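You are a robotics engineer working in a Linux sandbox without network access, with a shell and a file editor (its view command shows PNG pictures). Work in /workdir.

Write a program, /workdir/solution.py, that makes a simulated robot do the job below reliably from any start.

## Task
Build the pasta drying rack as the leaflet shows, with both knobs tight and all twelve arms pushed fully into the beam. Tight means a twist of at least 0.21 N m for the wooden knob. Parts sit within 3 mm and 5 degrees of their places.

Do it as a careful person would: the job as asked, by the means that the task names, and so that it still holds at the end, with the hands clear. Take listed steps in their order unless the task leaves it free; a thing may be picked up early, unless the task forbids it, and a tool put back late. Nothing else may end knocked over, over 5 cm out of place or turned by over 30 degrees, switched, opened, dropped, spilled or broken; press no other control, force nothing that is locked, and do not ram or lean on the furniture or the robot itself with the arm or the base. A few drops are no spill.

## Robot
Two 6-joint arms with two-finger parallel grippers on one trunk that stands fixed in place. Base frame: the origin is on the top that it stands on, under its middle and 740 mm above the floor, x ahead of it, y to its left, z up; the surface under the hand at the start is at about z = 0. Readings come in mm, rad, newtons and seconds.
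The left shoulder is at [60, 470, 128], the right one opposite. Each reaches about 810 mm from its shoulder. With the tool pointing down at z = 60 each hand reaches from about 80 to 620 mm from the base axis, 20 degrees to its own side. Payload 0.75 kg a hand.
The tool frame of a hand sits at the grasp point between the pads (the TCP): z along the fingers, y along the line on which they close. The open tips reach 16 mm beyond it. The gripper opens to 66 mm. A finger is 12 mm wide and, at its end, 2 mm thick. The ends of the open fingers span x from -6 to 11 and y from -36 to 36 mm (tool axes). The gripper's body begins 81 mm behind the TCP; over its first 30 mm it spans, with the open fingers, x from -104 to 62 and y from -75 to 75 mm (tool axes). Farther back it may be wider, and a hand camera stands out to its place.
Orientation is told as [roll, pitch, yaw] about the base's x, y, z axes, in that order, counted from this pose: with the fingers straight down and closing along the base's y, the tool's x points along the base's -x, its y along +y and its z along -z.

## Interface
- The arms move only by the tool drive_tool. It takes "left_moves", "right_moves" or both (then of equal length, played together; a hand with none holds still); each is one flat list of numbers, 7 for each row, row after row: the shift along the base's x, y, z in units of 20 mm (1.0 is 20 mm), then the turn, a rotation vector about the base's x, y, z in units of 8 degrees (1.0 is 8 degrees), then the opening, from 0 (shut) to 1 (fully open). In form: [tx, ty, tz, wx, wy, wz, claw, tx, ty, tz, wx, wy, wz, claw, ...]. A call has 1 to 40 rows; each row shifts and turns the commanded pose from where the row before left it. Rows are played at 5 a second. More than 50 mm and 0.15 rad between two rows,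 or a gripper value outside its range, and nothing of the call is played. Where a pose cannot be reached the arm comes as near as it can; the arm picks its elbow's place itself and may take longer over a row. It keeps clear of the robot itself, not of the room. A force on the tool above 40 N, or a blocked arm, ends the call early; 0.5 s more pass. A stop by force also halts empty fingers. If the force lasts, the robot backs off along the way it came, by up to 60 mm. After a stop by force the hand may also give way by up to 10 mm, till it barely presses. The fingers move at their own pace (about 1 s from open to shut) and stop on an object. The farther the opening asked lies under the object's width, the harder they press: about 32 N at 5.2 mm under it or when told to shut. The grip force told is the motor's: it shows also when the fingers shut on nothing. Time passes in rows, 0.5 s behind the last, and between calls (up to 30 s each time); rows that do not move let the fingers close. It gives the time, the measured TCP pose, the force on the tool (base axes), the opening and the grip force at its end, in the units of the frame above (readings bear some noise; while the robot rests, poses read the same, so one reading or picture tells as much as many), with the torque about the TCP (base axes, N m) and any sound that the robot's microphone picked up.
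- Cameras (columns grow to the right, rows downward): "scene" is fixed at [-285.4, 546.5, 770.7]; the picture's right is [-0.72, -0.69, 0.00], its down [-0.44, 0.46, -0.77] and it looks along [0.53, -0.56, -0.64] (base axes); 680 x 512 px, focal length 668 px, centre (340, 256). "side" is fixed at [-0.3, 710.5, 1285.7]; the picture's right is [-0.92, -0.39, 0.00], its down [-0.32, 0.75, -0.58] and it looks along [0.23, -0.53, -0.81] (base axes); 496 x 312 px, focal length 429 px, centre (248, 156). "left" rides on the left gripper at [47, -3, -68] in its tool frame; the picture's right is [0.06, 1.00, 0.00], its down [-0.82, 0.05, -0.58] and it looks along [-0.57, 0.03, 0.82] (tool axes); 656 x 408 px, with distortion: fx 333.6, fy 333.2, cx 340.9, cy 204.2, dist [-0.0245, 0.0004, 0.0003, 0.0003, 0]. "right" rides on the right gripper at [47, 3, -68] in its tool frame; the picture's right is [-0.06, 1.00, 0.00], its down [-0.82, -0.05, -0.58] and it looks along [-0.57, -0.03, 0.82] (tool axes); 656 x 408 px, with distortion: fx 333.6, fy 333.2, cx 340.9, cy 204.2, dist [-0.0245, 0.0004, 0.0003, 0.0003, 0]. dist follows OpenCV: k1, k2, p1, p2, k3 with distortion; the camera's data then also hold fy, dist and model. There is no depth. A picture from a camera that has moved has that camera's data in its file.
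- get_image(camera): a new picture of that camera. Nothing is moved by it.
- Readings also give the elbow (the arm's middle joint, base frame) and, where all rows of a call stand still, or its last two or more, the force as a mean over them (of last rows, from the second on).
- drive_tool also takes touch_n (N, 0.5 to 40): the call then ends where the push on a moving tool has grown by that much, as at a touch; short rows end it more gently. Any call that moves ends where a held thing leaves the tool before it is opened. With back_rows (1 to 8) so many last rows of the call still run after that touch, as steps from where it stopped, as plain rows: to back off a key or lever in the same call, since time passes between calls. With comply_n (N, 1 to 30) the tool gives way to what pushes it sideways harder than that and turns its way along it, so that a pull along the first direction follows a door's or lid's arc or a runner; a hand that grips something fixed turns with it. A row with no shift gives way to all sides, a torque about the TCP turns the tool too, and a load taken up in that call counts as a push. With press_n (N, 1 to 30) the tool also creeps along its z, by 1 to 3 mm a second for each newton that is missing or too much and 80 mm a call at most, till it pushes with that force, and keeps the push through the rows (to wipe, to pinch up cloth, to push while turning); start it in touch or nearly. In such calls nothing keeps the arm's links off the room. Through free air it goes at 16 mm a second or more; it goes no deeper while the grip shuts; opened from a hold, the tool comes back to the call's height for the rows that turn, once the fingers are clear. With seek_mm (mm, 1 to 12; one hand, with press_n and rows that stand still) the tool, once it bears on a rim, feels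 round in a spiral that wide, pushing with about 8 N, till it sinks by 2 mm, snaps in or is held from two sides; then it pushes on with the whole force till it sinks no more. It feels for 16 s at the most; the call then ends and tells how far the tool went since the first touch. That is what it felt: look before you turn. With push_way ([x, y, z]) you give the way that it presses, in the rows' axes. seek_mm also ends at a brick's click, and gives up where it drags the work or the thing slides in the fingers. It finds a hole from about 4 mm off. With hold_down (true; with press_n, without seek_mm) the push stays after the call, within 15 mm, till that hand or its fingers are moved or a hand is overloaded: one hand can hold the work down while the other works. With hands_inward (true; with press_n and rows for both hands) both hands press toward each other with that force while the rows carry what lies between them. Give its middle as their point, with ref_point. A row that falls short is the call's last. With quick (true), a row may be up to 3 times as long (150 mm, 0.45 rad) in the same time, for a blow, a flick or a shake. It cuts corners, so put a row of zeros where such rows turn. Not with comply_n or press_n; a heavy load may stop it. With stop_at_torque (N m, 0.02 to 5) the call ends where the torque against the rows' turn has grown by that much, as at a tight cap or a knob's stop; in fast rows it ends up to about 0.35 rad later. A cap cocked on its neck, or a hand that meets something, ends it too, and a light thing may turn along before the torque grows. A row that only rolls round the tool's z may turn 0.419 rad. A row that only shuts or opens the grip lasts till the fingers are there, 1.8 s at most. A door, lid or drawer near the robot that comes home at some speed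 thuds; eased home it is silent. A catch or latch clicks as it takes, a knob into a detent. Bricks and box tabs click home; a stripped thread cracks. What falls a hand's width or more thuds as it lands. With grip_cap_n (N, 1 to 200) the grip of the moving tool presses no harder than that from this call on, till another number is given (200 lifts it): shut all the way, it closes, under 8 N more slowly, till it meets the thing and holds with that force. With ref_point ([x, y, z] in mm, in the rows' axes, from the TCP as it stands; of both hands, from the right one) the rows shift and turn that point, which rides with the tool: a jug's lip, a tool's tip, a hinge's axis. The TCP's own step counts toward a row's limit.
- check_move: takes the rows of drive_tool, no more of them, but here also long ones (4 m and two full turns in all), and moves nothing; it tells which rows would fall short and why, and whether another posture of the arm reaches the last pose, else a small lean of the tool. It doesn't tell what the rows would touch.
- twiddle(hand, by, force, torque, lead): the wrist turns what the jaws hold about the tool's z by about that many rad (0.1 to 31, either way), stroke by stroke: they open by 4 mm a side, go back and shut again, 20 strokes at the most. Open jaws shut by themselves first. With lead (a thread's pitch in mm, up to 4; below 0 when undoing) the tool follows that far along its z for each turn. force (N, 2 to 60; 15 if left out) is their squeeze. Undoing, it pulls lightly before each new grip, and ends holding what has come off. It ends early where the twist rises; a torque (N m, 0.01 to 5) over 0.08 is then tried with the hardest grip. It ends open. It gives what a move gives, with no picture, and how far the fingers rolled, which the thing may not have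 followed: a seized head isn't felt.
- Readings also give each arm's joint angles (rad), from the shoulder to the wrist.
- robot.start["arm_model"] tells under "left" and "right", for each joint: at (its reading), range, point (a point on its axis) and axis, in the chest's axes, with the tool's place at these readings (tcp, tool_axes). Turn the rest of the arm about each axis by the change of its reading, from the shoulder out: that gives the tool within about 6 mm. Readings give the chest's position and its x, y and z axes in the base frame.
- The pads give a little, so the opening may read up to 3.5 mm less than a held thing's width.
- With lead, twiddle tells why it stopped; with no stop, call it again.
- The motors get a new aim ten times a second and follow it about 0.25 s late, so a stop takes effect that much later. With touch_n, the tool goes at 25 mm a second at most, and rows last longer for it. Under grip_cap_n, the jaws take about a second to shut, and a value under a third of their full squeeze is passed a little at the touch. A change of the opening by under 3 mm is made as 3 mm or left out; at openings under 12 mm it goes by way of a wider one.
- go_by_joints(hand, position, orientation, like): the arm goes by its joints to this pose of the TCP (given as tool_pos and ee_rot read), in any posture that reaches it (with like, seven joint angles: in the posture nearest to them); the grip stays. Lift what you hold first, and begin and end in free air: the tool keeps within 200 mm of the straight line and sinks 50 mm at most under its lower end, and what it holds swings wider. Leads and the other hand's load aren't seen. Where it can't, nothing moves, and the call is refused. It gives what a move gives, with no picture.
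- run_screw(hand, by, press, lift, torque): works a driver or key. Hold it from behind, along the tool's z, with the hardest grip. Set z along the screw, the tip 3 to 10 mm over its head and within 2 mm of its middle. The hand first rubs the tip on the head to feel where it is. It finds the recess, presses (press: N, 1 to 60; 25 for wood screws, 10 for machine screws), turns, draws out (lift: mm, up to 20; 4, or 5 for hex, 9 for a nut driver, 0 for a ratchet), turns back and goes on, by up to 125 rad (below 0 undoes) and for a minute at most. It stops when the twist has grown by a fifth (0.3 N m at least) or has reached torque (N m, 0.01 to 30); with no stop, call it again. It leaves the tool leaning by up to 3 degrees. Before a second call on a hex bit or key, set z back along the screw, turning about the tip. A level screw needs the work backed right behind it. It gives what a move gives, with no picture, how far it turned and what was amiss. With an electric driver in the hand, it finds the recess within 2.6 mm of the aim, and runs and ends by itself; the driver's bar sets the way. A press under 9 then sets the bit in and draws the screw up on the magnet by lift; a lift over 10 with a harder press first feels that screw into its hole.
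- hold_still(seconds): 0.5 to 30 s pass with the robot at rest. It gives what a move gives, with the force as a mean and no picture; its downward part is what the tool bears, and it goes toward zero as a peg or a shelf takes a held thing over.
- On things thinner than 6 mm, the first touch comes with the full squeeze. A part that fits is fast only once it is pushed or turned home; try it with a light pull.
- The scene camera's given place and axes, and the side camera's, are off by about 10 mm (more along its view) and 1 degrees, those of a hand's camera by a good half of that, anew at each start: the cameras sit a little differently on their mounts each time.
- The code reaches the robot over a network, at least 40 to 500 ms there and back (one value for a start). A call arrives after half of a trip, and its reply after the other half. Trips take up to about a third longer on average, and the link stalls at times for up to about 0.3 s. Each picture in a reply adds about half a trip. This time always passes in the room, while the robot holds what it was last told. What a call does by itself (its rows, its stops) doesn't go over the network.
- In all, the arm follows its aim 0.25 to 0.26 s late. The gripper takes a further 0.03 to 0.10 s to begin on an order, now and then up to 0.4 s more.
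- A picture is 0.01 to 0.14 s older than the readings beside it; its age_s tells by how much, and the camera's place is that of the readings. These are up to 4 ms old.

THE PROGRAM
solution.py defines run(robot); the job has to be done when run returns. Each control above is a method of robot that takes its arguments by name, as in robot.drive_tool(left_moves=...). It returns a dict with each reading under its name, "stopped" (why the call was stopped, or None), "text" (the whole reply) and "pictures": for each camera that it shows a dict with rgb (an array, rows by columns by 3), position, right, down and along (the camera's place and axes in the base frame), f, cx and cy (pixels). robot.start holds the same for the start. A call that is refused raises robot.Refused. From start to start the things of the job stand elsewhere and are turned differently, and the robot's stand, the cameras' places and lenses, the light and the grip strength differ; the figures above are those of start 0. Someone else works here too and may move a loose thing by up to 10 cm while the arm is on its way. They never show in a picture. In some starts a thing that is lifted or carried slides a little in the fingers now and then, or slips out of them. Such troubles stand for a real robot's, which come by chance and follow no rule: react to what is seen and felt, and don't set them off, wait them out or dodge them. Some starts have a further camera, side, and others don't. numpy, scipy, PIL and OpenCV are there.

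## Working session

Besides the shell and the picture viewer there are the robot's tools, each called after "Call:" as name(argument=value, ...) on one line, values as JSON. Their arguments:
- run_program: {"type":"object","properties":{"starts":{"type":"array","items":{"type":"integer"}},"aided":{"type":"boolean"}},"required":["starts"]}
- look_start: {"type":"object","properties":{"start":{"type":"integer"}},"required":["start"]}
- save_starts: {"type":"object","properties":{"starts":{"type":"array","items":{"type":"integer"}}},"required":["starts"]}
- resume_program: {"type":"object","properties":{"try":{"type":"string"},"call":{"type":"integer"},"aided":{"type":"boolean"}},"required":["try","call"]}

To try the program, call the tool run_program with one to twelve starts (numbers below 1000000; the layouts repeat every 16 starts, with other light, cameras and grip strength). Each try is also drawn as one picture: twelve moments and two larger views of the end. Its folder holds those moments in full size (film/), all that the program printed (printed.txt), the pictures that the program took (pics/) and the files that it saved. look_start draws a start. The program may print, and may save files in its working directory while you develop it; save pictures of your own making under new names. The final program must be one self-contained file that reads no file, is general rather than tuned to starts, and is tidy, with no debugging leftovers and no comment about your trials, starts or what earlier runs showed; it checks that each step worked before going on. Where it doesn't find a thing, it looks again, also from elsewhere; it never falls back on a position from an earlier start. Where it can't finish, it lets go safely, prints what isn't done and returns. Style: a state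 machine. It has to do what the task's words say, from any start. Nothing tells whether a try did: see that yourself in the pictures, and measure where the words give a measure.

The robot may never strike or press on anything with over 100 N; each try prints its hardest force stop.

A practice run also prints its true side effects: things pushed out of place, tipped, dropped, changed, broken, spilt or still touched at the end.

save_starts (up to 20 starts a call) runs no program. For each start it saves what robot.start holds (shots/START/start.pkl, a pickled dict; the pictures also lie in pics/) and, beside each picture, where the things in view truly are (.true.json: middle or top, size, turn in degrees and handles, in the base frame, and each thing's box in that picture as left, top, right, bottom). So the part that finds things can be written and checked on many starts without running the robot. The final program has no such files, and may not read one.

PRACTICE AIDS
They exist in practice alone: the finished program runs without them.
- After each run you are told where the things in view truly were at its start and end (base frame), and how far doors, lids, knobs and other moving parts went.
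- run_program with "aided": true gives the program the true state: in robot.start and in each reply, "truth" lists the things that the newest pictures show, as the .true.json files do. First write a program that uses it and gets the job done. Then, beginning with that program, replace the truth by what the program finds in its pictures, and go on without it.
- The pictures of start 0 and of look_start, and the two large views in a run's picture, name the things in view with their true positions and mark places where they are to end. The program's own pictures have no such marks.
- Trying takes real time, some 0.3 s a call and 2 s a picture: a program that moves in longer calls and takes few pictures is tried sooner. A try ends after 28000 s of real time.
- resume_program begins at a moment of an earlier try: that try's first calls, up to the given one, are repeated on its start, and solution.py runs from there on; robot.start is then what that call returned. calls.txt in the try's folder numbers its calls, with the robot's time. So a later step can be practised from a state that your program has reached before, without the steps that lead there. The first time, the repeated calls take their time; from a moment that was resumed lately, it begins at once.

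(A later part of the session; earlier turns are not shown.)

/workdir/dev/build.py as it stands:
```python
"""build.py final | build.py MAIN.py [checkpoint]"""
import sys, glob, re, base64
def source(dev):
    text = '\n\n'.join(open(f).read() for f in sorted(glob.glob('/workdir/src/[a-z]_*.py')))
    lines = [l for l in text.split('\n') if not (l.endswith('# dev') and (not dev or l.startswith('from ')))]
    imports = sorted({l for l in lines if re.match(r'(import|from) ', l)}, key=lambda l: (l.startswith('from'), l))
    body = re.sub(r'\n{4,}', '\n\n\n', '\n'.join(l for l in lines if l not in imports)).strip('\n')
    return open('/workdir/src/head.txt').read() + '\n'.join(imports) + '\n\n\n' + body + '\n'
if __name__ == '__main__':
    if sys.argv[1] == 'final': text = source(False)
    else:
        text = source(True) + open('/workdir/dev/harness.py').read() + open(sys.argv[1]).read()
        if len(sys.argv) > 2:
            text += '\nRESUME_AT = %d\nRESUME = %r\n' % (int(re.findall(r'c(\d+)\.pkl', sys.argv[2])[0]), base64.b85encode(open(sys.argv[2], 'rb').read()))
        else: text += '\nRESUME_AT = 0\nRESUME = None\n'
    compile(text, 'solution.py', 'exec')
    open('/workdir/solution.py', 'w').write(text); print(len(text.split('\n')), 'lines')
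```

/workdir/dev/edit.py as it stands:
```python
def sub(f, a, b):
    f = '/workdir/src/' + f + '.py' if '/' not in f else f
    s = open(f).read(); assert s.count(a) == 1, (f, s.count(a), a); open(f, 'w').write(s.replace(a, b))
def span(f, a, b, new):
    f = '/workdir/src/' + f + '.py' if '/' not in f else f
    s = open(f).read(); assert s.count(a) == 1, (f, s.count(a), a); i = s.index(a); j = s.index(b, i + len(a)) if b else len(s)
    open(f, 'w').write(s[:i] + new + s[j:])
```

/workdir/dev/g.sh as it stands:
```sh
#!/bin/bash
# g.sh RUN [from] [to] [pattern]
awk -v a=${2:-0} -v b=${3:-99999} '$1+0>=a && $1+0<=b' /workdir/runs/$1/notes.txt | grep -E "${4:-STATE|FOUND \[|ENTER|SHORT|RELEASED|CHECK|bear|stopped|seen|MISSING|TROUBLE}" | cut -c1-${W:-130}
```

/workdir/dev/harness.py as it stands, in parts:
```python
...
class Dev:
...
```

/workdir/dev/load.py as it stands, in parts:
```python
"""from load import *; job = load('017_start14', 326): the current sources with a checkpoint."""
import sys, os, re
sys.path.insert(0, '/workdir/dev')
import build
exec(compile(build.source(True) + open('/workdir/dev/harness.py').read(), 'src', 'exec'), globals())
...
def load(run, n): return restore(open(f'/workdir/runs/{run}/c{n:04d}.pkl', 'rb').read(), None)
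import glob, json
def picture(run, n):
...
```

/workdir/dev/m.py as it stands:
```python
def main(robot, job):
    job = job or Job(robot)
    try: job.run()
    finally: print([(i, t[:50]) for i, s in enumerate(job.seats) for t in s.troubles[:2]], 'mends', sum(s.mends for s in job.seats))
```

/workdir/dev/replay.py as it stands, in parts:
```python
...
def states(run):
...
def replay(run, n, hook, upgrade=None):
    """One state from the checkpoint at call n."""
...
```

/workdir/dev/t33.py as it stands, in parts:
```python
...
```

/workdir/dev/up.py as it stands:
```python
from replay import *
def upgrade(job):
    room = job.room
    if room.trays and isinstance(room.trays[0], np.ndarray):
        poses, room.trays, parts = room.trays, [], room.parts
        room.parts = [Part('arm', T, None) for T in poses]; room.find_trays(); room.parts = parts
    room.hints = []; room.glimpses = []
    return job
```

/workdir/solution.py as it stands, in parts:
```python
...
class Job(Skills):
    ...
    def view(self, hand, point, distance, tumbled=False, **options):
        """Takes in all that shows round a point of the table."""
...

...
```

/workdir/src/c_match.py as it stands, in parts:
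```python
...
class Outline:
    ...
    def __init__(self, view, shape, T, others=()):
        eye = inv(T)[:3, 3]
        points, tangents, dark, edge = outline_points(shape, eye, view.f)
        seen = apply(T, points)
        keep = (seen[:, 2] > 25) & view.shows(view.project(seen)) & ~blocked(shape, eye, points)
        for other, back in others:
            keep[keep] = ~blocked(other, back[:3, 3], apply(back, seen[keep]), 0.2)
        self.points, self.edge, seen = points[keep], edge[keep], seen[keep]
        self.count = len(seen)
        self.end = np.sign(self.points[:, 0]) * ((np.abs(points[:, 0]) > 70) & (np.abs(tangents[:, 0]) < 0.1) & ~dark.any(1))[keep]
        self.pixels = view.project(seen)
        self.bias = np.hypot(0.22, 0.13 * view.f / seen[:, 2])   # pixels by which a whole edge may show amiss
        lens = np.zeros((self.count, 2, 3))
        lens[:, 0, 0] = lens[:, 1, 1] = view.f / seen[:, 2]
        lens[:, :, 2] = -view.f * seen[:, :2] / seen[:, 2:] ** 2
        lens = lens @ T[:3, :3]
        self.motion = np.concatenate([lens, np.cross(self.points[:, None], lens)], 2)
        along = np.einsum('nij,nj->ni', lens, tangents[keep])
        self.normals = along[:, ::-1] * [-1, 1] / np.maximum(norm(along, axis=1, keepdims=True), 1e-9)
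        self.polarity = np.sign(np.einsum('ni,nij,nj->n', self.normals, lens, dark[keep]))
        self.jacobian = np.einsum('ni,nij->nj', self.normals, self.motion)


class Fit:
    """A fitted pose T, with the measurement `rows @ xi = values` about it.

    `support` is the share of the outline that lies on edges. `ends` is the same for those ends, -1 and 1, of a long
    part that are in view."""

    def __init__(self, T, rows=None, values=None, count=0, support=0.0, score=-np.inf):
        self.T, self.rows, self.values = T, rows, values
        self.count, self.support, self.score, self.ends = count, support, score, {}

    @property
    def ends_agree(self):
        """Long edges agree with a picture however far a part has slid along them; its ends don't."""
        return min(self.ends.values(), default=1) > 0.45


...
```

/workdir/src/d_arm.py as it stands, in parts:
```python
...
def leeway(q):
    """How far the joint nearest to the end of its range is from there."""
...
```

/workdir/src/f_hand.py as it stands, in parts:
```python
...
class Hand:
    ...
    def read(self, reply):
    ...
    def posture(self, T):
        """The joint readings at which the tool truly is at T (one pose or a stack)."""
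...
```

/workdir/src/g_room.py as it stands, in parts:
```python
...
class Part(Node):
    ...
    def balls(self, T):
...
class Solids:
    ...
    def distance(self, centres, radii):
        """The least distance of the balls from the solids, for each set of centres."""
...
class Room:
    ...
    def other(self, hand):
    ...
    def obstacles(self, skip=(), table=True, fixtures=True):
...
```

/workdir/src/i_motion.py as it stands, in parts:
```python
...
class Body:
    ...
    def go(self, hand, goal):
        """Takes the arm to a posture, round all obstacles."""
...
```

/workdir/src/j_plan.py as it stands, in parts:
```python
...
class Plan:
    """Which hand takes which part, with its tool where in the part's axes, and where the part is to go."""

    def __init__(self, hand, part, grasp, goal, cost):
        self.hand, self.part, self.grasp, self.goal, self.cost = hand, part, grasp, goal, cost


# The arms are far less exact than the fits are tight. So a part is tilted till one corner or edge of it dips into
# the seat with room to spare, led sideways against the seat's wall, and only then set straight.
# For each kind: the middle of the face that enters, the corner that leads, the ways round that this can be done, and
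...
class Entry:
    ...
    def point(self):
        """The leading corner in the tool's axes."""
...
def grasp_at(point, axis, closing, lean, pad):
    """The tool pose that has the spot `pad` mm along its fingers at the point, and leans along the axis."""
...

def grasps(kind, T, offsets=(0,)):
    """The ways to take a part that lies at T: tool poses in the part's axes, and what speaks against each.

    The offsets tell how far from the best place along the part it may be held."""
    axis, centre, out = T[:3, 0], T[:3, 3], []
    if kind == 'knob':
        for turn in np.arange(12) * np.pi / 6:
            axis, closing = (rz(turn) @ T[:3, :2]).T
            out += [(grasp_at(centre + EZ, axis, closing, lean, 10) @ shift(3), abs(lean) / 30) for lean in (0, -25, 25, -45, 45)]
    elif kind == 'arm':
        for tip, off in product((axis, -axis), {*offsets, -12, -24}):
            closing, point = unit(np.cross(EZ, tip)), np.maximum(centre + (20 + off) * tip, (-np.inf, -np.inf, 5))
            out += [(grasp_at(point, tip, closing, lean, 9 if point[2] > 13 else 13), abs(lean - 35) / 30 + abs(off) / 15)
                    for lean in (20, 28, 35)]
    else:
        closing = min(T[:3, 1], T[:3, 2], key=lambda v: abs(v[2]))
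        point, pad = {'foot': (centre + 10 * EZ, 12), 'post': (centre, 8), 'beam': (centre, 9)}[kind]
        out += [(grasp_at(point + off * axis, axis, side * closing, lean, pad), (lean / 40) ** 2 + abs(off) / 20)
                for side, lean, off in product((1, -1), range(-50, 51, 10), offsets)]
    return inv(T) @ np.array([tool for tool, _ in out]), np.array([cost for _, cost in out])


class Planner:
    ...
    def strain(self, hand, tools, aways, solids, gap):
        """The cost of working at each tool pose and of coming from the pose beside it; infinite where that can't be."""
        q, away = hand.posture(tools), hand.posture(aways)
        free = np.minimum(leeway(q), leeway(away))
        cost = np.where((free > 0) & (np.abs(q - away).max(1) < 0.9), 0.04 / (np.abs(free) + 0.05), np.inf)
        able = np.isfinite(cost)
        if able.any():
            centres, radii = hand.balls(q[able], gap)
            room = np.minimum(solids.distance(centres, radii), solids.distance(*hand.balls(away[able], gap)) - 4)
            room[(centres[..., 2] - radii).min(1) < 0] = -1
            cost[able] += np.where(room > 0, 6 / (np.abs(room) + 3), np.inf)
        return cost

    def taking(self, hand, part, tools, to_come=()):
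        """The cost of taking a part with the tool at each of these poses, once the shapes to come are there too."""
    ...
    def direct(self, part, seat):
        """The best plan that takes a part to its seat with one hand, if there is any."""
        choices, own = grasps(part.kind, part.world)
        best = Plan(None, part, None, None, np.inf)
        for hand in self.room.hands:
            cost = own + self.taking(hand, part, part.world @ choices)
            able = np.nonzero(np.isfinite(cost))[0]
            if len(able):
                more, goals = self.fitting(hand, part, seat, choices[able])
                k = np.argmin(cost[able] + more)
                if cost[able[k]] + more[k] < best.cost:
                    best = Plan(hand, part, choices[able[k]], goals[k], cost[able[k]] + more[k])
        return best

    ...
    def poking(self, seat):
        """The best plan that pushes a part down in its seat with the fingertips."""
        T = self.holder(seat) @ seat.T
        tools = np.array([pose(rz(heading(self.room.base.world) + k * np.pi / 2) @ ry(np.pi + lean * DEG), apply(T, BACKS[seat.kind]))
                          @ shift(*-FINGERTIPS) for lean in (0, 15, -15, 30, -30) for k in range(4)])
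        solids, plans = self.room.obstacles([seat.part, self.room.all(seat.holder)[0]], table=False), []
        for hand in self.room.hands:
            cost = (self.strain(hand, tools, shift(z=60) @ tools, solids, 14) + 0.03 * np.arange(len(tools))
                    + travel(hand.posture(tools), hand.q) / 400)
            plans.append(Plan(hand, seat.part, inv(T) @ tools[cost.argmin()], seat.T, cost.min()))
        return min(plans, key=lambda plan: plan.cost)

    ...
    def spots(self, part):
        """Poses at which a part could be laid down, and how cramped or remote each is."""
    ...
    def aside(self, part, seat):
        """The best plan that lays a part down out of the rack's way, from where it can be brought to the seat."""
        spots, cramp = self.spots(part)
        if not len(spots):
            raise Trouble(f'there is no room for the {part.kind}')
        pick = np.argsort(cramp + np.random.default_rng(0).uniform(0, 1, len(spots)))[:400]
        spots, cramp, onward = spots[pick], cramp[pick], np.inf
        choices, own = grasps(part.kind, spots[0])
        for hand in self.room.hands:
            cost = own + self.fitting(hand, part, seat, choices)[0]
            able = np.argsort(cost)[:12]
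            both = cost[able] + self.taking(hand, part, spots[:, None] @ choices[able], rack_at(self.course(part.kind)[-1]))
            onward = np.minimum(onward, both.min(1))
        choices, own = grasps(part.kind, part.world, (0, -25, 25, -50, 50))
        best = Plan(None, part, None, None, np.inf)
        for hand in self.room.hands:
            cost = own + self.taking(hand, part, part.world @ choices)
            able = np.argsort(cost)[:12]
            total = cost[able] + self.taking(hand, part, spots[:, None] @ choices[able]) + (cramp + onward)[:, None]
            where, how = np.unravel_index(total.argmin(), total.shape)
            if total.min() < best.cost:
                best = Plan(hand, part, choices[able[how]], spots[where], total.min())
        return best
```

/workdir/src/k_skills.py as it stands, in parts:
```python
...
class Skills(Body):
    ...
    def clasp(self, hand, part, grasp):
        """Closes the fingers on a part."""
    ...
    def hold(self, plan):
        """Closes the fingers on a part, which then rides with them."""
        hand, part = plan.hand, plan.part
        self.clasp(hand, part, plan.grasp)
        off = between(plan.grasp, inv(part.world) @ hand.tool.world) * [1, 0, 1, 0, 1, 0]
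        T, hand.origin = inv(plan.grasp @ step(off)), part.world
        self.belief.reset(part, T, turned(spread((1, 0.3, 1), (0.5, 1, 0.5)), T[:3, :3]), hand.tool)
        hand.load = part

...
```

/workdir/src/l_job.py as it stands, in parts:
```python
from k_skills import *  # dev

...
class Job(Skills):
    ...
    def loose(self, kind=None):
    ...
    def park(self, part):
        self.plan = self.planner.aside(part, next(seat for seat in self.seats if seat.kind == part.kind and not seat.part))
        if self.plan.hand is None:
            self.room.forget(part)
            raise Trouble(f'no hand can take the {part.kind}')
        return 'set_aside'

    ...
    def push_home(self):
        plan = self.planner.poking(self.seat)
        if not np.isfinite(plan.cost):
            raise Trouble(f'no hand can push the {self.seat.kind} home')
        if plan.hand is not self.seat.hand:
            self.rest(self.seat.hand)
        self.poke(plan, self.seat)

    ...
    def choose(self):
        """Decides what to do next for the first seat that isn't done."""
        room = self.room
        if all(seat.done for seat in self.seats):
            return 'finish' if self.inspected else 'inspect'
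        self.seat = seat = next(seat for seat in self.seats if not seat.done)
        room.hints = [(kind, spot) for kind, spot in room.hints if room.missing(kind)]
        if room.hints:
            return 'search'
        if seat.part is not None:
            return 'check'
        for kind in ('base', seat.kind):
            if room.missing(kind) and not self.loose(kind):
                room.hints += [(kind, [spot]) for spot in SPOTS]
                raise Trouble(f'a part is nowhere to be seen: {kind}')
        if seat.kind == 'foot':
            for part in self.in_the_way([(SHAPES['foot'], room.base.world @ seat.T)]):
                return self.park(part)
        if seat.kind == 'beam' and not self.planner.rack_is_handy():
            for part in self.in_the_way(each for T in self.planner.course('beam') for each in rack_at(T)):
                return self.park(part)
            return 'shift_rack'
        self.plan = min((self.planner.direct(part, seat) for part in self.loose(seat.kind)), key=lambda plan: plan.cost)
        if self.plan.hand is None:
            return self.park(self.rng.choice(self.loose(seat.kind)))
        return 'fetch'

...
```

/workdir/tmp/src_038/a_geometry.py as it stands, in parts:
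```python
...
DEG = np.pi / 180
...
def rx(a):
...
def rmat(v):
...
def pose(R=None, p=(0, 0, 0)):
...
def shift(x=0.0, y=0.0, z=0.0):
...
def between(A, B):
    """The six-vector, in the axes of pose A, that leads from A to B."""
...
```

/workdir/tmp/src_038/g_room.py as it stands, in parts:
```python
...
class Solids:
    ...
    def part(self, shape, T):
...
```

```bash
cd /workdir/dev && cat > t35.py <<'EOF'
from up import *
job = upgrade(load('038_start23', 224)); part = job.loose('beam')[0]; hand = job.room.hands[0]; T = part.world
solids = job.room.obstacles([part], table=False)
for cant in (0, 10, 20):
  for lean in (0, -20, -40, -50):
    for off in (0, 50):
        best = []
        for side in (1, -1):
            G = grasp_at(T[:3, 3] + off * T[:3, 0], T[:3, 0], rmat(-cant * DEG * T[:3, 0]) @ (side * T[:3, 1]), lean, 9)
            q = hand.posture(np.array([G, G @ shift(z=-70)])); best.append((leeway(q).min(), q[0], solids.distance(*hand.balls(q, 58)).round()))
        print(cant, lean, off, '%.2f %s %s' % max(best, key=lambda b: b[0]))
EOF
python3 t35.py; python3 - <<'EOF'
import json,glob
for s in range(16):
    f=glob.glob(f'/workdir/shots/{s}/pics/*scene*.true.json')
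    if not f: continue
    d=json.load(open(f[0])); d=d if isinstance(d,list) else d.get('things',d)
    if s==0: print(d[0])
EOF
```

```text
0 0 0 -0.42 [-0.43  1.23  0.2   0.01  1.73 -1.97] [19. 24.]
0 0 50 -0.42 [-0.36  1.22  0.2   0.01  1.73 -1.89] [19. 24.]
0 -20 0 -0.42 [-0.32  1.24  0.2  -0.33  1.63 -1.89] [18. 23.]
0 -20 50 -0.42 [-0.24  1.14  0.4  -0.34  1.56 -1.78] [14. -3.]
0 -40 0 -0.13 [-0.22  1.14  0.53 -0.69  1.43 -1.67] [-25. -27.]
0 -40 50 -0.12 [-0.14  1.1   0.61 -0.7   1.45 -1.58] [-30. -58.]
0 -50 0 -0.03 [-0.18  1.15  0.6  -0.88  1.41 -1.55] [-40. -50.]
0 -50 50 -0.07 [-0.09  1.13  0.64 -0.87  1.46 -1.48] [-51. -85.]
10 0 0 -0.21 [-0.45  1.08  0.49  0.07  1.42 -2.  ] [25. 28.]
10 0 50 0.08 [-0.37  0.95  0.74  0.06  1.3  -1.92] [30. 34.]
10 -20 0 0.18 [-0.34  0.95  0.8  -0.31  1.18 -1.75] [23. 35.]
10 -20 50 0.28 [-0.25  0.89  0.9  -0.34  1.16 -1.64] [19.  4.]
10 -40 0 0.21 [-0.23  0.96  0.89 -0.74  1.15  1.7 ] [ 11. -18.]
10 -40 50 0.24 [-0.15  0.93  0.93 -0.75  1.2   1.79] [-21. -57.]
10 -50 0 0.17 [-0.19  1.    0.89 -0.93  1.2   1.84] [ -7. -45.]
10 -50 50 0.18 [-0.1   0.99  0.91 -0.93  1.26  1.91] [-41. -84.]
20 0 0 0.30 [-0.48  0.87  0.93  0.16  1.03 -2.07] [33. 38.]
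20 0 50 0.37 [-0.39  0.8   1.07  0.13  0.96 -1.98] [36. 40.]
20 -20 0 0.36 [-0.35  0.81  1.09 -0.33  0.86 -1.65] [19. 40.]
20 -20 50 0.40 [-0.27  0.77  1.17 -0.38  0.86  1.6 ] [18. 15.]
20 -40 0 0.32 [-0.24  0.85  1.12 -0.84  0.93  1.94] [ 17. -20.]
20 -40 50 0.34 [-0.15  0.83  1.16 -0.85  0.99  2.03] [-23. -57.]
20 -50 0 0.26 [-0.19  0.91  1.09 -1.04  1.04  2.1 ] [ -3. -47.]
20 -50 50 0.27 [-0.1   0.9   1.11 -1.03  1.11  2.16] [-42. -86.]
{'name': 'rack base', 'centre': [322.0, -143.0, 15.0], 'size': [70.0, 270.0, 30.0], 'yaw': 87.0, 'tilt': 0, 'foot_top_z': [0.0, 30.0], 'box': [304, 211, 439, 310]}
```

```bash
cd /workdir/dev && cat > /tmp/e5.py <<'EOF'
from edit import *
span('j_plan', "def grasps(kind, T, offsets=(0,)):", "    if kind == 'knob':\n        for turn", '''def grasps(kind, T, makeshift=False):
    """The ways to take a part that lies at T: tool poses in the part's axes, and what speaks against each.

    Makeshift ones, with the very tips and also off its middle, only serve to lay it elsewhere."""
    axis, centre, offsets, out = T[:3, 0], T[:3, 3], (0, -25, 25, -50, 50) if makeshift else (0,), []
''')
sub('j_plan', "            out += [(grasp_at(point, tip, closing, lean, 9 if point[2] > 13 else 13), abs(lean - 35) / 30 + abs(off) / 15)\n                    for lean in (20, 28, 35)]",
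 "            pad = 13 if makeshift or point[2] < 13 else 9\n            out += [(grasp_at(point, tip, closing, lean, pad), abs(lean - 35) / 30 + abs(off) / 15) for lean in (20, 28, 35)]")
sub('j_plan', "side * closing, lean, pad), (lean", "side * closing, lean, 13 if makeshift else pad), (lean")
sub('j_plan', '''where the part is to go."""

    def __init__(self, hand, part, grasp, goal, cost):
        self.hand, self.part, self.grasp, self.goal, self.cost = hand, part, grasp, goal, cost
''', '''where the part is to go.

    A hand that reaches far may come with a cant, by which its pads roll a square part as they close."""

    def __init__(self, hand, part, grasp, goal, cost, cant=0.0):
        self.hand, self.part, self.grasp, self.goal, self.cost = hand, part, grasp, goal, cost
        self.approach = pose(rx(cant)) @ grasp if hand else None
''')
span('j_plan', "        choices, own = grasps(part.kind, part.world, (0, -25, 25, -50, 50))", None, '''        choices, own = grasps(part.kind, part.world, makeshift=True)
        best = Plan(None, part, None, None, np.inf)
        for hand, cant in product(self.room.hands, (0,) if part.kind in ('arm', 'knob') else (0, -0.26, 0.26)):
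            cost = own + 8 * abs(cant) + self.taking(hand, part, part.world @ pose(rx(cant)) @ choices)
            if cost.min() + (cramp + onward).min() < best.cost:
                able = np.argsort(cost)[:12]
                total = cost[able] + self.taking(hand, part, spots[:, None] @ choices[able]) + (cramp + onward)[:, None]
                where, how = np.unravel_index(total.argmin(), total.shape)
                best = min(best, Plan(hand, part, choices[able[how]], spots[where], total.min(), cant))
        return best
''')
sub('j_plan', '''        self.approach = pose(rx(cant)) @ grasp if hand else None
''', '''        self.approach = pose(rx(cant)) @ grasp

    def __lt__(self, other):
        return self.cost < other.cost

    def __bool__(self):
        return bool(np.isfinite(self.cost))


NO_PLAN = Plan(None, None, np.eye(4), None, np.inf)
''')
s = open('/workdir/src/j_plan.py').read()
s = s.replace("Plan(None, part, None, None, np.inf)", "NO_PLAN").replace("min(plans, key=lambda plan: plan.cost)", "min(plans)")
open('/workdir/src/j_plan.py', 'w').write(s)
sub('j_plan', '''                if cost[able[k]] + more[k] < best.cost:
                    best = Plan(hand, part, choices[able[k]], goals[k], cost[able[k]] + more[k])
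''', '''                best = min(best, Plan(hand, part, choices[able[k]], goals[k], cost[able[k]] + more[k]))
''')
sub('j_plan', '''        cost = np.where((free > 0) & (np.abs(q - away).max(1) < 0.9), 0.04 / (np.abs(free) + 0.05), np.inf)
''', '''        stretch = 2 * np.maximum(1.15 - q[:, 2], 0)
        cost = np.where((free > 0) & (np.abs(q - away).max(1) < 0.9), 0.04 / (np.abs(free) + 0.05) + stretch, np.inf)
''')
sub('k_skills', '''        self.clasp(hand, part, plan.grasp)
        off = between(plan.grasp,''', '''        self.clasp(hand, part, plan.approach)
        off = between(plan.approach,''')
s = open('/workdir/src/l_job.py').read()
s = s.replace("self.plan.hand is None", "not self.plan").replace("not np.isfinite(plan.cost)", "not plan").replace("min((self.planner.direct(part, seat) for part in self.loose(seat.kind)), key=lambda plan: plan.cost)", "min(self.planner.direct(part, seat) for part in self.loose(seat.kind))")
open('/workdir/src/l_job.py', 'w').write(s)
EOF
PYTHONPATH=. python3 /tmp/e5.py && (python3 t33.py 038_start{16,17,18,19,20,21} > /tmp/a.txt 2>&1 & python3 t33.py 038_start{22,23,24,25,26,27} > /tmp/b.txt 2>&1; wait; cat /tmp/a.txt /tmp/b.txt | grep . | grep -v "foot. set_aside->set_aside post" | cut -c1-160)
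```

```text
038_start16 slowest 4.7
  234 beam4 set_aside->set_aside beam left [333. 121.]->[420.   0.] 90 off 7 cost 3.9
  318 knob5 set_aside->set_aside knob right [ 133. -323.]->[ 280. -280.] -0 off -4 cost 3.4
038_start17 slowest 4.2
  238 beam4 set_aside->set_aside beam left [378. 126.]->[440. -20.] -90 off -9 cost 3.4
  411 knob6 set_aside->set_aside knob right [ 106. -292.]->[ 320. -300.] 0 off -2 cost 2.9
  775 arm12 recover->set_aside arm right [ 440. -522.]->[420.  20.] -60 off -15 cost 3.5
038_start18 slowest 4.5
  234 beam4 set_aside->set_aside beam left [384.  76.]->[440. -60.] -90 off -9 cost 3.9
  956 arm17 recover->a part is nowhere to be seen: arm
038_start19 slowest 4.2
  313 beam4 set_aside->set_aside beam left [336. 113.]->[440. -20.] -90 off -9 cost 3.3
  466 knob6 fetch->set_aside knob right [ 177. -367.]->[ 320. -300.] -0 off -2 cost 3.0
  486 knob6 fetch->set_aside knob right [ 177. -367.]->[ 320. -300.] -0 off -2 cost 3.0
  492 knob6 fetch->set_aside knob right [ 177. -367.]->[ 320. -300.] -0 off -2 cost 3.0
  512 knob6 fetch->set_aside knob right [ 178. -366.]->[ 320. -300.] -0 off -2 cost 3.0
038_start20 slowest 4.3
  206 beam4 set_aside->set_aside beam left [216.  88.]->[440. -20.] -90 off -9 cost 3.3
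038_start21 slowest 4.7
  145 post3 set_aside->set_aside post right [360. -66.]->[240.   0.] 0 off -7 cost 2.9
  220 beam4 set_aside->set_aside beam left [374.  86.]->[440. -40.] -90 off -9 cost 3.7
  270 knob5 set_aside->set_aside knob right [ 641. -617.]->[ 360. -300.] -0 off -2 cost 3.7
  422 knob6 recover->a part is nowhere to be seen: knob
  1171 arm18 recover->a part is nowhere to be seen: arm
038_start22 slowest 4.3
038_start23 slowest 4.2
  224 beam4 recover->set_aside beam left [627. 205.]->[440. -40.] 120 off 2 cost 6.9
038_start24 slowest 3.8
  158 post3 recover->set_aside post right [ 315. -277.]->[ 440. -180.] -90 off 30 cost 4.0
038_start25 slowest 8.1
  207 beam4 set_aside->set_aside beam right [148.  95.]->[ 340. -340.] -0 off 5 cost 2.3
  252 beam4 set_aside->set_aside beam left [159. 121.]->[440. -40.] 90 off 9 cost 3.6
  428 knob6 set_aside->set_aside knob right [ 658. -563.]->[ 260. -260.] 0 off 0 cost 2.8
  1044 arm17 recover->set_aside arm right [ 284. -450.]->[ 400. -320.] 120 off 43 cost 5.4
  1100 arm18 fetch->set_aside arm right [ 284. -449.]->[ 420. -320.] 90 off 43 cost 5.4
  1113 arm18 fetch->set_aside arm right [ 285. -450.]->[ 400. -320.] 120 off 42 cost 4.9
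  1127 arm18 fetch->set_aside arm right [ 293. -450.]->[ 340. -320.] 150 off 42 cost 4.5
038_start26 slowest 3.7
  26 foot0 recover->set_aside post right [375. -50.]->[ 360. -400.] -180 off -3 cost 2.9
038_start27 slowest 4.5
  35 foot0 set_aside->set_aside knob right [ 511. -258.]->[ 100. -260.] -0 off 0 cost 2.6
  248 beam4 set_aside->set_aside beam left [373.  67.]->[440. -40.] -90 off -9 cost 3.6
  536 knob6 recover->no hand can take the knob
```

```bash
cd /workdir/dev && cat > /tmp/e6.py <<'EOF'
from edit import *
span('j_plan', "            if cost.min() + (cramp + onward).min() < best.cost:", None, '''            pairs = cost + (cramp + onward)[:, None]
            if pairs.min() < best.cost:
                pairs[leeway(hand.posture(spots[:, None] @ choices)) < 0] = np.inf
                where, how = np.unravel_index(np.argsort(pairs, axis=None)[:2500], pairs.shape)
                total = pairs[where, how] + self.taking(hand, part, spots[where] @ choices[how])
                k = total.argmin()
                best = min(best, Plan(hand, part, choices[how[k]], spots[where[k]], total[k], cant))
        return best
''')
EOF
PYTHONPATH=. python3 /tmp/e6.py && (python3 t33.py 038_start{17,21} > /tmp/a.txt 2>&1 & python3 t33.py 038_start{23,24,27} > /tmp/b.txt 2>&1; wait; cat /tmp/a.txt /tmp/b.txt | grep . | grep -v "foot. set_aside->set_aside post" | cut -c1-160)
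cat > t36.py <<'EOF'
from up import *
import load as L
# beam: do the holes tell a slide along the axis?
for run in sys.argv[1:]:
    for n, state, kind, seat in states(run):
        if state not in ('fetch', 'set_aside') or kind != 'beam': continue
        def hook(what, *a):
            if what == 'follow' and sys._getframe(3).f_code.co_name == 'confirm' and a[1].kind == 'beam':
                v, part, fit, T, steady, wider = a; o = fit.outline
                top = (o.polarity != 0) & (np.abs(o.points[:, 2]) > 12)
                print(run[-2:], Dev.n, {k: round(float(x), 2) for k, x in fit.ends.items()}, 'holes', top.sum(), np.minimum(fit.hit[top] / .5, 1).mean().round(2), end=' | ')
        def up2(job): job.room.trays = []; job.room.route = lambda hand, goal: [goal]
        replay(run, n, hook, up2)
EOF
python3 t36.py 038_start{16,17,18,19,20,21,22,25,27} 2>&1 | tail -5
```

```text
038_start17 slowest 4.3
  238 beam4 set_aside->set_aside beam left [378. 126.]->[440. -20.] -90 off -9 cost 3.4
  411 knob6 set_aside->set_aside knob right [ 106. -292.]->[ 320. -300.] 0 off -2 cost 2.9
  775 arm12 recover->set_aside arm right [ 440. -522.]->[420.  20.] -60 off -15 cost 3.5
038_start21 slowest 4.7
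  145 post3 set_aside->set_aside post right [360. -66.]->[240.   0.] 0 off -7 cost 2.9
  220 beam4 set_aside->set_aside beam left [374.  86.]->[440. -40.] -90 off -9 cost 3.7
  270 knob5 set_aside->set_aside knob right [ 641. -617.]->[ 360. -300.] -0 off -2 cost 3.7
  422 knob6 recover->a part is nowhere to be seen: knob
  1171 arm18 recover->a part is nowhere to be seen: arm
038_start23 slowest 4.3
  224 beam4 recover->set_aside beam left [627. 205.]->[440. -40.] 120 off 2 cost 6.9
038_start24 slowest 3.6
  158 post3 recover->set_aside post right [ 315. -277.]->[ 440. -180.] -90 off 30 cost 4.0
038_start27 slowest 4.7
  35 foot0 set_aside->set_aside knob right [ 511. -258.]->[ 100. -260.] -0 off 0 cost 2.6
  248 beam4 set_aside->set_aside beam left [373.  67.]->[440. -40.] -90 off -9 cost 3.6
  536 knob6 recover->set_aside knob left [163.  60.]->[ 460. -120.] 0 off -4 cost 4.4
                ~~~~~~~~~~~~~~~~~~~~~~~^^
  File "src", line 2279, in set_aside
  File "src", line 1860, in take
  File "src", line 1852, in hold
AttributeError: 'Plan' object has no attribute 'approach'
```

```bash
cd /workdir/dev && sed -i 's/def up2(job): job.room.trays = \[\];/def up2(job): job.plan.approach = job.plan.grasp; job.room.trays = [];/' t36.py && python3 t36.py 038_start{16,17,18,19,20,21,22,25} 2>&1 | tail -5
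```

```text
16 237 {1: 1.0} holes 19 1.0 | 16 239 {1: 1.0} holes 24 1.0 | 16 253 {-1: 1.0} holes 21 1.0 | 16 255 {} holes 29 1.0 | 17 241 {-1: 1.0} holes 19 1.0 | 17 243 {-1: 1.0} holes 24 1.0 | 17 256 {-1: 1.0} holes 21 1.0 | 17 258 {} holes 26 1.0 | 18 237 {-1: 1.0} holes 18 1.0 | 18 239 {-1: 1.0} holes 22 1.0 | 18 253 {-1: 1.0} holes 20 0.96 | 18 255 {} holes 27 1.0 | 19 316 {-1: 1.0} holes 18 1.0 | 19 318 {-1: 1.0} holes 33 1.0 | 19 335 {1: 1.0} holes 19 1.0 | 19 337 {} holes 24 1.0 | 20 209 {1: 1.0} holes 18 1.0 | 20 211 {1: 1.0} holes 28 1.0 | 20 225 {} holes 23 1.0 | 20 227 {} holes 31 1.0 | 21 223 {1: 1.0} holes 19 1.0 | 21 225 {1: 1.0} holes 24 1.0 | 21 238 {1: 1.0} holes 20 1.0 | 21 240 {} holes 25 1.0 | 22 230 {-1: 1.0} holes 20 1.0 | 22 232 {-1: 1.0} holes 26 1.0 | 25 210 {1: 1.0} holes 18 1.0 | 25 212 {1: 1.0} holes 22 1.0 | 25 255 {-1: 1.0} holes 19 1.0 | 25 257 {} holes 23 1.0 | 25 272 {1: 1.0} holes 20 0.97 | 25 274 {} holes 26 1.0 | 
```

```bash
cd /workdir/dev && cat > /tmp/e7.py <<'EOF'
from edit import *
sub('c_match', '''        self.end = np.sign(self.points[:, 0]) * ((np.abs(points[:, 0]) > 70) & (np.abs(tangents[:, 0]) < 0.1) & ~dark.any(1))[keep]
''', '''        crosswise = (np.abs(points[:, 0]) > 70) & (np.abs(tangents[:, 0]) < 0.1)
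        self.end = (np.sign(points[:, 0]) * np.where(dark.any(1), np.abs(points[:, 2]) > 12, crosswise))[keep]
''')
sub('c_match', '''`ends` is the same for those ends, -1 and 1, of a long
    part that are in view."""''', '''`ends` is the same for those ends, -1 and 1, of a long
    part that are in view, with the holes in its top."""''')
EOF
PYTHONPATH=. python3 /tmp/e7.py && cd .. && python3 dev/build.py dev/m.py && python3 -m pyflakes solution.py 2>&1 | head; head -20 dev/dry.py | cut -c1-150; rm -rf tmp/src_039; cp -r src tmp/src_039
```

```text
2468 lines
python3.13: No module named pyflakes
"""Runs solution.py against a kinematic stand-in (start pictures only) to catch plain bugs."""
import sys, os, pickle, runpy, numpy as np, kin
from scipy.spatial.transform import Rotation as Rot
class Dry:
    class Refused(Exception): pass
    def __init__(s, st):
        s.start = st; s.was = {}; s.T = {h: kin.read_pose(st, h) for h in kin.SH}; s.gap = {h: st[h + '_finger_gap'] for h in kin.SH}; s.t = 0
    def reply(s):
        r = dict(s.start, stopped=None, text='', pictures={}, clock=s.t)
        for h, T in s.T.items():
            q = kin.ik(h, T)[0] * kin.SG[h]
            r.update({h + '_tool_pos': T[:3, 3].round(1).tolist(), h + '_ee_rot': Rot.from_matrix(T[:3, :3] @ kin.DOWN).as_euler('xyz'), h + '_joint a
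        return r
    def drive_tool(s, **kw):
        for h in kin.SH:
            rows = np.reshape(kw.get(h + '_moves', []), (-1, 7)); assert len(rows) <= 40
            for r in rows:
                assert np.linalg.norm(r[:3]) <= 2.5 and np.linalg.norm(r[3:6]) * np.radians(8) <= (.15 if r[:3].any() else .419), r
                s.T[h] = kin.pose(kin.rmat(r[3:6] * np.radians(8)) @ s.T[h][:3, :3], s.T[h][:3, 3] + 20 * r[:3]); s.gap[h] = 66 * r[6] if r[6] else (s
        s.t += .6
```

Call:
run_program(starts=[28,29,30,31])

```text
start 28: the program ran to its end; ended at 1952 s after 1159 calls; force stops 0; side effects: none; picture: runs/039_start28/film.png
truly, at the start (base frame, mm): rack base middle [303.0, -198.0, 15.0], turned 107.0 degrees; cross foot middle [229.0, 72.0, 15.0], turned 23.0 degrees; rack post middle [341.0, -39.0, 15.0], turned -88.0 degrees; cross foot middle [271.0, -369.0, 15.0], turned 4.0 degrees; rack post middle [379.0, -308.0, 15.0], turned -90.0 degrees; rack beam middle [110.0, 93.0, 13.0], turned -2.0 degrees; drying arm middle [337.0, 228.0, 19.0], turned -100.0 degrees; drying arm middle [376.0, 221.0, 19.0], turned -100.0 degrees; drying arm middle [415.0, 214.0, 19.0], turned -100.0 degrees; drying arm middle [455.0, 207.0, 19.0], turned -100.0 degrees; drying arm middle [494.0, 200.0, 19.0], turned -100.0 degrees; drying arm middle [533.0, 192.0, 19.0], turned -100.0 degrees; drying arm middle [413.0, -527.0, 19.0], turned -98.0 degrees; drying arm middle [452.0, -533.0, 19.0], turned -98.0 degrees; drying arm middle [492.0, -539.0, 19.0], turned -98.0 degrees; drying arm middle [531.0, -544.0, 19.0], turned -98.0 degrees
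truly, at the end (base frame, mm): rack base middle [234.0, -85.0, 15.0], turned 96.0 degrees; cross foot middle [130.0, -95.0, 15.0], turned -84.0 degrees; rack post middle [189.0, -89.0, 139.0], turned 5.0 degrees; cross foot middle [339.0, -74.0, 15.0], turned -84.0 degrees; rack post middle [280.0, -80.0, 139.0], turned 6.0 degrees; rack beam middle [234.0, -85.0, 243.0], turned 96.0 degrees; drying arm middle [203.0, -10.0, 239.0], turned -85.0 degrees; drying arm middle [159.0, -14.0, 239.0], turned -85.0 degrees; drying arm middle [250.0, -5.0, 239.0], turned -85.0 degrees; drying arm middle [113.0, -19.0, 239.0], turned 96.0 degrees; drying arm middle [296.0, -1.0, 239.0], turned -84.0 degrees; drying arm middle [341.0, 4.0, 239.0], turned -85.0 degrees; drying arm middle [174.0, -169.0, 239.0], turned 96.0 degrees; drying arm middle [131.0, -172.0, 239.0], turned 99.0 degrees; drying arm middle [218.0, -164.0, 239.0], turned 95.0 degrees; drying arm middle [264.0, -160.0, 239.0], turned 95.0 degrees
The rack is built.
[(17, 'the arm is not where it was')] mends 1
calls 1159 real 2562 s, cpu 178 s

start 29: the program ran to its end; ended at 2208 s after 1078 calls; force stops 0; side effects: none; picture: runs/039_start29/film.png
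truly, at the start (base frame, mm): rack base middle [363.0, -169.0, 15.0], turned -87.0 degrees; cross foot middle [297.0, -1.0, 15.0], turned 174.0 degrees; rack post middle [373.0, -64.0, 15.0], turned -92.0 degrees; cross foot middle [353.0, -252.0, 15.0], turned 173.0 degrees; rack post middle [327.0, -332.0, 15.0], turned -100.0 degrees; rack beam middle [122.0, -64.0, 13.0], turned 174.0 degrees; drying arm middle [291.0, 161.0, 19.0], turned -74.0 degrees; drying arm middle [330.0, 172.0, 19.0], turned -74.0 degrees; drying arm middle [368.0, 182.0, 19.0], turned -74.0 degrees; drying arm middle [407.0, 193.0, 19.0], turned -74.0 degrees; drying arm middle [445.0, 204.0, 19.0], turned -74.0 degrees; drying arm middle [484.0, 215.0, 19.0], turned -74.0 degrees; drying arm middle [289.0, -607.0, 19.0], turned -86.0 degrees; drying arm middle [329.0, -604.0, 19.0], turned -86.0 degrees; drying arm middle [369.0, -602.0, 19.0], turned -86.0 degrees; drying arm middle [409.0, -599.0, 19.0], turned -86.0 degrees
truly, at the end (base frame, mm): rack base middle [232.0, -80.0, 15.0], turned -85.0 degrees; cross foot middle [337.0, -71.0, 15.0], turned -85.0 degrees; rack post middle [277.0, -76.0, 139.0], turned 5.0 degrees; cross foot middle [128.0, -90.0, 15.0], turned 95.0 degrees; rack post middle [186.0, -84.0, 139.0], turned -85.0 degrees; rack beam middle [232.0, -80.0, 243.0], turned -84.0 degrees; drying arm middle [338.0, 8.0, 239.0], turned -84.0 degrees; drying arm middle [292.0, 4.0, 239.0], turned -85.0 degrees; drying arm middle [246.0, -1.0, 239.0], turned -84.0 degrees; drying arm middle [202.0, -5.0, 239.0], turned -85.0 degrees; drying arm middle [156.0, -10.0, 239.0], turned -85.0 degrees; drying arm middle [110.0, -14.0, 239.0], turned -84.0 degrees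; drying arm middle [353.0, -145.0, 239.0], turned 95.0 degrees; drying arm middle [308.0, -150.0, 239.0], turned 96.0 degrees; drying arm middle [262.0, -154.0, 239.0], turned 95.0 degrees; drying arm middle [216.0, -159.0, 239.0], turned 95.0 degrees
The rack is built.
[] mends 0
calls 1078 real 2653 s, cpu 175 s

start 30: the program ran to its end; ended at 1723 s after 1113 calls; force stops 0; side effects: none; picture: runs/039_start30/film.png
truly, at the start (base frame, mm): rack base middle [316.0, -107.0, 15.0], turned 100.0 degrees; cross foot middle [282.0, 63.0, 15.0], turned -5.0 degrees; rack post middle [367.0, -6.0, 15.0], turned -91.0 degrees; cross foot middle [331.0, -336.0, 15.0], turned -3.0 degrees; rack post middle [379.0, -258.0, 15.0], turned -90.0 degrees; rack beam middle [301.0, 152.0, 13.0], turned 90.0 degrees; drying arm middle [262.0, 286.0, 19.0], turned -92.0 degrees; drying arm middle [302.0, 284.0, 19.0], turned -92.0 degrees; drying arm middle [342.0, 283.0, 19.0], turned -92.0 degrees; drying arm middle [382.0, 281.0, 19.0], turned -92.0 degrees; drying arm middle [421.0, 279.0, 19.0], turned -92.0 degrees; drying arm middle [461.0, 278.0, 19.0], turned -92.0 degrees; drying arm middle [253.0, -504.0, 19.0], turned -100.0 degrees; drying arm middle [293.0, -511.0, 19.0], turned -100.0 degrees; drying arm middle [332.0, -517.0, 19.0], turned -100.0 degrees; drying arm middle [372.0, -524.0, 19.0], turned -100.0 degrees
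truly, at the end (base frame, mm): rack base middle [235.0, -85.0, 15.0], turned 97.0 degrees; cross foot middle [131.0, -98.0, 15.0], turned -83.0 degrees; rack post middle [189.0, -90.0, 139.0], turned -83.0 degrees; cross foot middle [339.0, -72.0, 15.0], turned -83.0 degrees; rack post middle [280.0, -79.0, 139.0], turned 7.0 degrees; rack beam middle [235.0, -85.0, 243.0], turned -82.0 degrees; drying arm middle [338.0, 8.0, 239.0], turned 98.0 degrees; drying arm middle [293.0, 2.0, 239.0], turned 98.0 degrees; drying arm middle [247.0, -5.0, 239.0], turned 98.0 degrees; drying arm middle [202.0, -12.0, 239.0], turned 98.0 degrees; drying arm middle [156.0, -18.0, 239.0], turned 98.0 degrees; drying arm middle [111.0, -25.0, 239.0], turned 98.0 degrees; drying arm middle [361.0, -144.0, 239.0], turned 99.0 degrees; drying arm middle [316.0, -151.0, 239.0], turned 100.0 degrees; drying arm middle [270.0, -158.0, 239.0], turned 99.0 degrees; drying arm middle [223.0, -164.0, 239.0], turned 98.0 degrees
The rack is built.
[(4, 'the beam does not go in')] mends 0
calls 1113 real 2263 s, cpu 166 s

start 31: the program ran to its end; ended at 699 s after 312 calls; force stops 0; side effects: none; picture: runs/039_start31/film.png
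truly, at the start (base frame, mm): rack base middle [368.0, -148.0, 15.0], turned -95.0 degrees; cross foot middle [358.0, 1.0, 15.0], turned -1.0 degrees; rack post middle [383.0, -58.0, 15.0], turned -85.0 degrees; cross foot middle [118.0, -298.0, 15.0], turned 135.0 degrees; rack post middle [381.0, -309.0, 15.0], turned -101.0 degrees; rack beam middle [188.0, 91.0, 13.0], turned -4.0 degrees; drying arm middle [361.0, 143.0, 19.0], turned -62.0 degrees; drying arm middle [396.0, 161.0, 19.0], turned -62.0 degrees; drying arm middle [431.0, 180.0, 19.0], turned -62.0 degrees; drying arm middle [467.0, 199.0, 19.0], turned -62.0 degrees; drying arm middle [502.0, 218.0, 19.0], turned -62.0 degrees; drying arm middle [537.0, 236.0, 19.0], turned -62.0 degrees; drying arm middle [229.0, -513.0, 19.0], turned -76.0 degrees; drying arm middle [268.0, -503.0, 19.0], turned -76.0 degrees; drying arm middle [307.0, -493.0, 19.0], turned -76.0 degrees; drying arm middle [345.0, -483.0, 19.0], turned -76.0 degrees
truly, at the end (base frame, mm): rack base middle [233.0, -89.0, 15.0], turned -85.0 degrees; cross foot middle [129.0, -98.0, 15.0], turned -85.0 degrees; rack post middle [187.0, -93.0, 139.0], turned 5.0 degrees; cross foot middle [338.0, -81.0, 15.0], turned -85.0 degrees; rack post middle [279.0, -85.0, 139.0], turned 5.0 degrees; rack beam middle [354.0, -281.0, 20.0], turned -40.0 degrees; drying arm middle [361.0, 143.0, 19.0], turned -62.0 degrees; drying arm middle [396.0, 161.0, 19.0], turned -62.0 degrees; drying arm middle [431.0, 180.0, 19.0], turned -62.0 degrees; drying arm middle [467.0, 199.0, 19.0], turned -62.0 degrees; drying arm middle [502.0, 218.0, 19.0], turned -62.0 degrees; drying arm middle [537.0, 236.0, 19.0], turned -62.0 degrees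; drying arm middle [229.0, -513.0, 19.0], turned -76.0 degrees; drying arm middle [268.0, -503.0, 19.0], turned -76.0 degrees; drying arm middle [307.0, -493.0, 19.0], turned -76.0 degrees; drying arm middle [345.0, -483.0, 19.0], turned -76.0 degrees
Given up, since no hand can take the beam. Not fitted: 1 x beam, 2 x knob, 12 x arm.
[(4, 'stopped in row 11 (right hand): the held thing lef'), (4, 'no hand can take the beam')] mends 0
calls 312 real 701 s, cpu 91 s
```

```bash
cd /workdir && W=200 dev/g.sh 039_start31 230 320 "STATE|TROUBLE|stopped|heard|ENTER|candidate.*beam" | head -40
```

```text
233 STATE choose beam 4
233 STATE shift_rack beam 4
258 STATE choose beam 4
258 STATE fetch beam 4
266 STATE insert beam 4
267 drive_tool {'right_moves': 26} t550.6 p[338.2, -274.5, 255.8] F[0.3, 0.6, 1.5] M[-0.19, 0.05, -0.01] gap0.0 stopped in row 11 (right hand): the held thing left the tool; the commanded pose is now 
267 TROUBLE stopped in row 11 (right hand): the held thing left the tool; the commanded pose is now the measured one
267 STATE recover beam 4
271 STATE choose beam 4
271 STATE search beam 4
273   candidate right beam [ 343. -294.   20.] s1.00 fill 1.00 warm 0.92 spill 0.00 lighter -0.19 share 0.85 FOUND
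273 STATE choose beam 4
273 STATE search beam 4
275   candidate right beam [ 365. -268.   20.] s1.00 fill 1.00 warm 0.91 spill 0.00 lighter -0.11 share 0.98 FOUND
275 STATE choose beam 4
275 TROUBLE no hand can take the beam
275 STATE recover beam 4
278 STATE choose beam 4
278 STATE search beam 4
281   candidate right beam [ 361. -273.   20.] s1.00 fill 1.00 warm 1.00 spill 0.00 lighter -0.31 share 0.98 FOUND
281 STATE choose beam 4
281 TROUBLE no hand can take the beam
281 STATE recover beam 4
284 STATE choose beam 4
284 STATE search beam 4
287   candidate right beam [ 364. -266.   20.] s1.00 fill 1.00 warm 0.90 spill 0.00 lighter -0.09 share 0.94 FOUND
287 STATE choose beam 4
287 TROUBLE no hand can take the beam
287 STATE recover beam 4
290 STATE choose beam 4
290 STATE search beam 4
292   candidate right beam [ 341. -289.   20.] s1.00 fill 1.00 warm 0.81 spill 0.00 lighter -0.05 share 0.85 FOUND
292 STATE choose beam 4
292 STATE search beam 4
294   candidate right beam [ 364. -273.   20.] s0.99 fill 1.00 warm 1.00 spill 0.00 lighter -0.42 share 1.00 FOUND
294 STATE choose beam 4
294 TROUBLE no hand can take the beam
294 STATE recover beam 4
297 STATE choose beam 4
297 STATE search beam 4
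```

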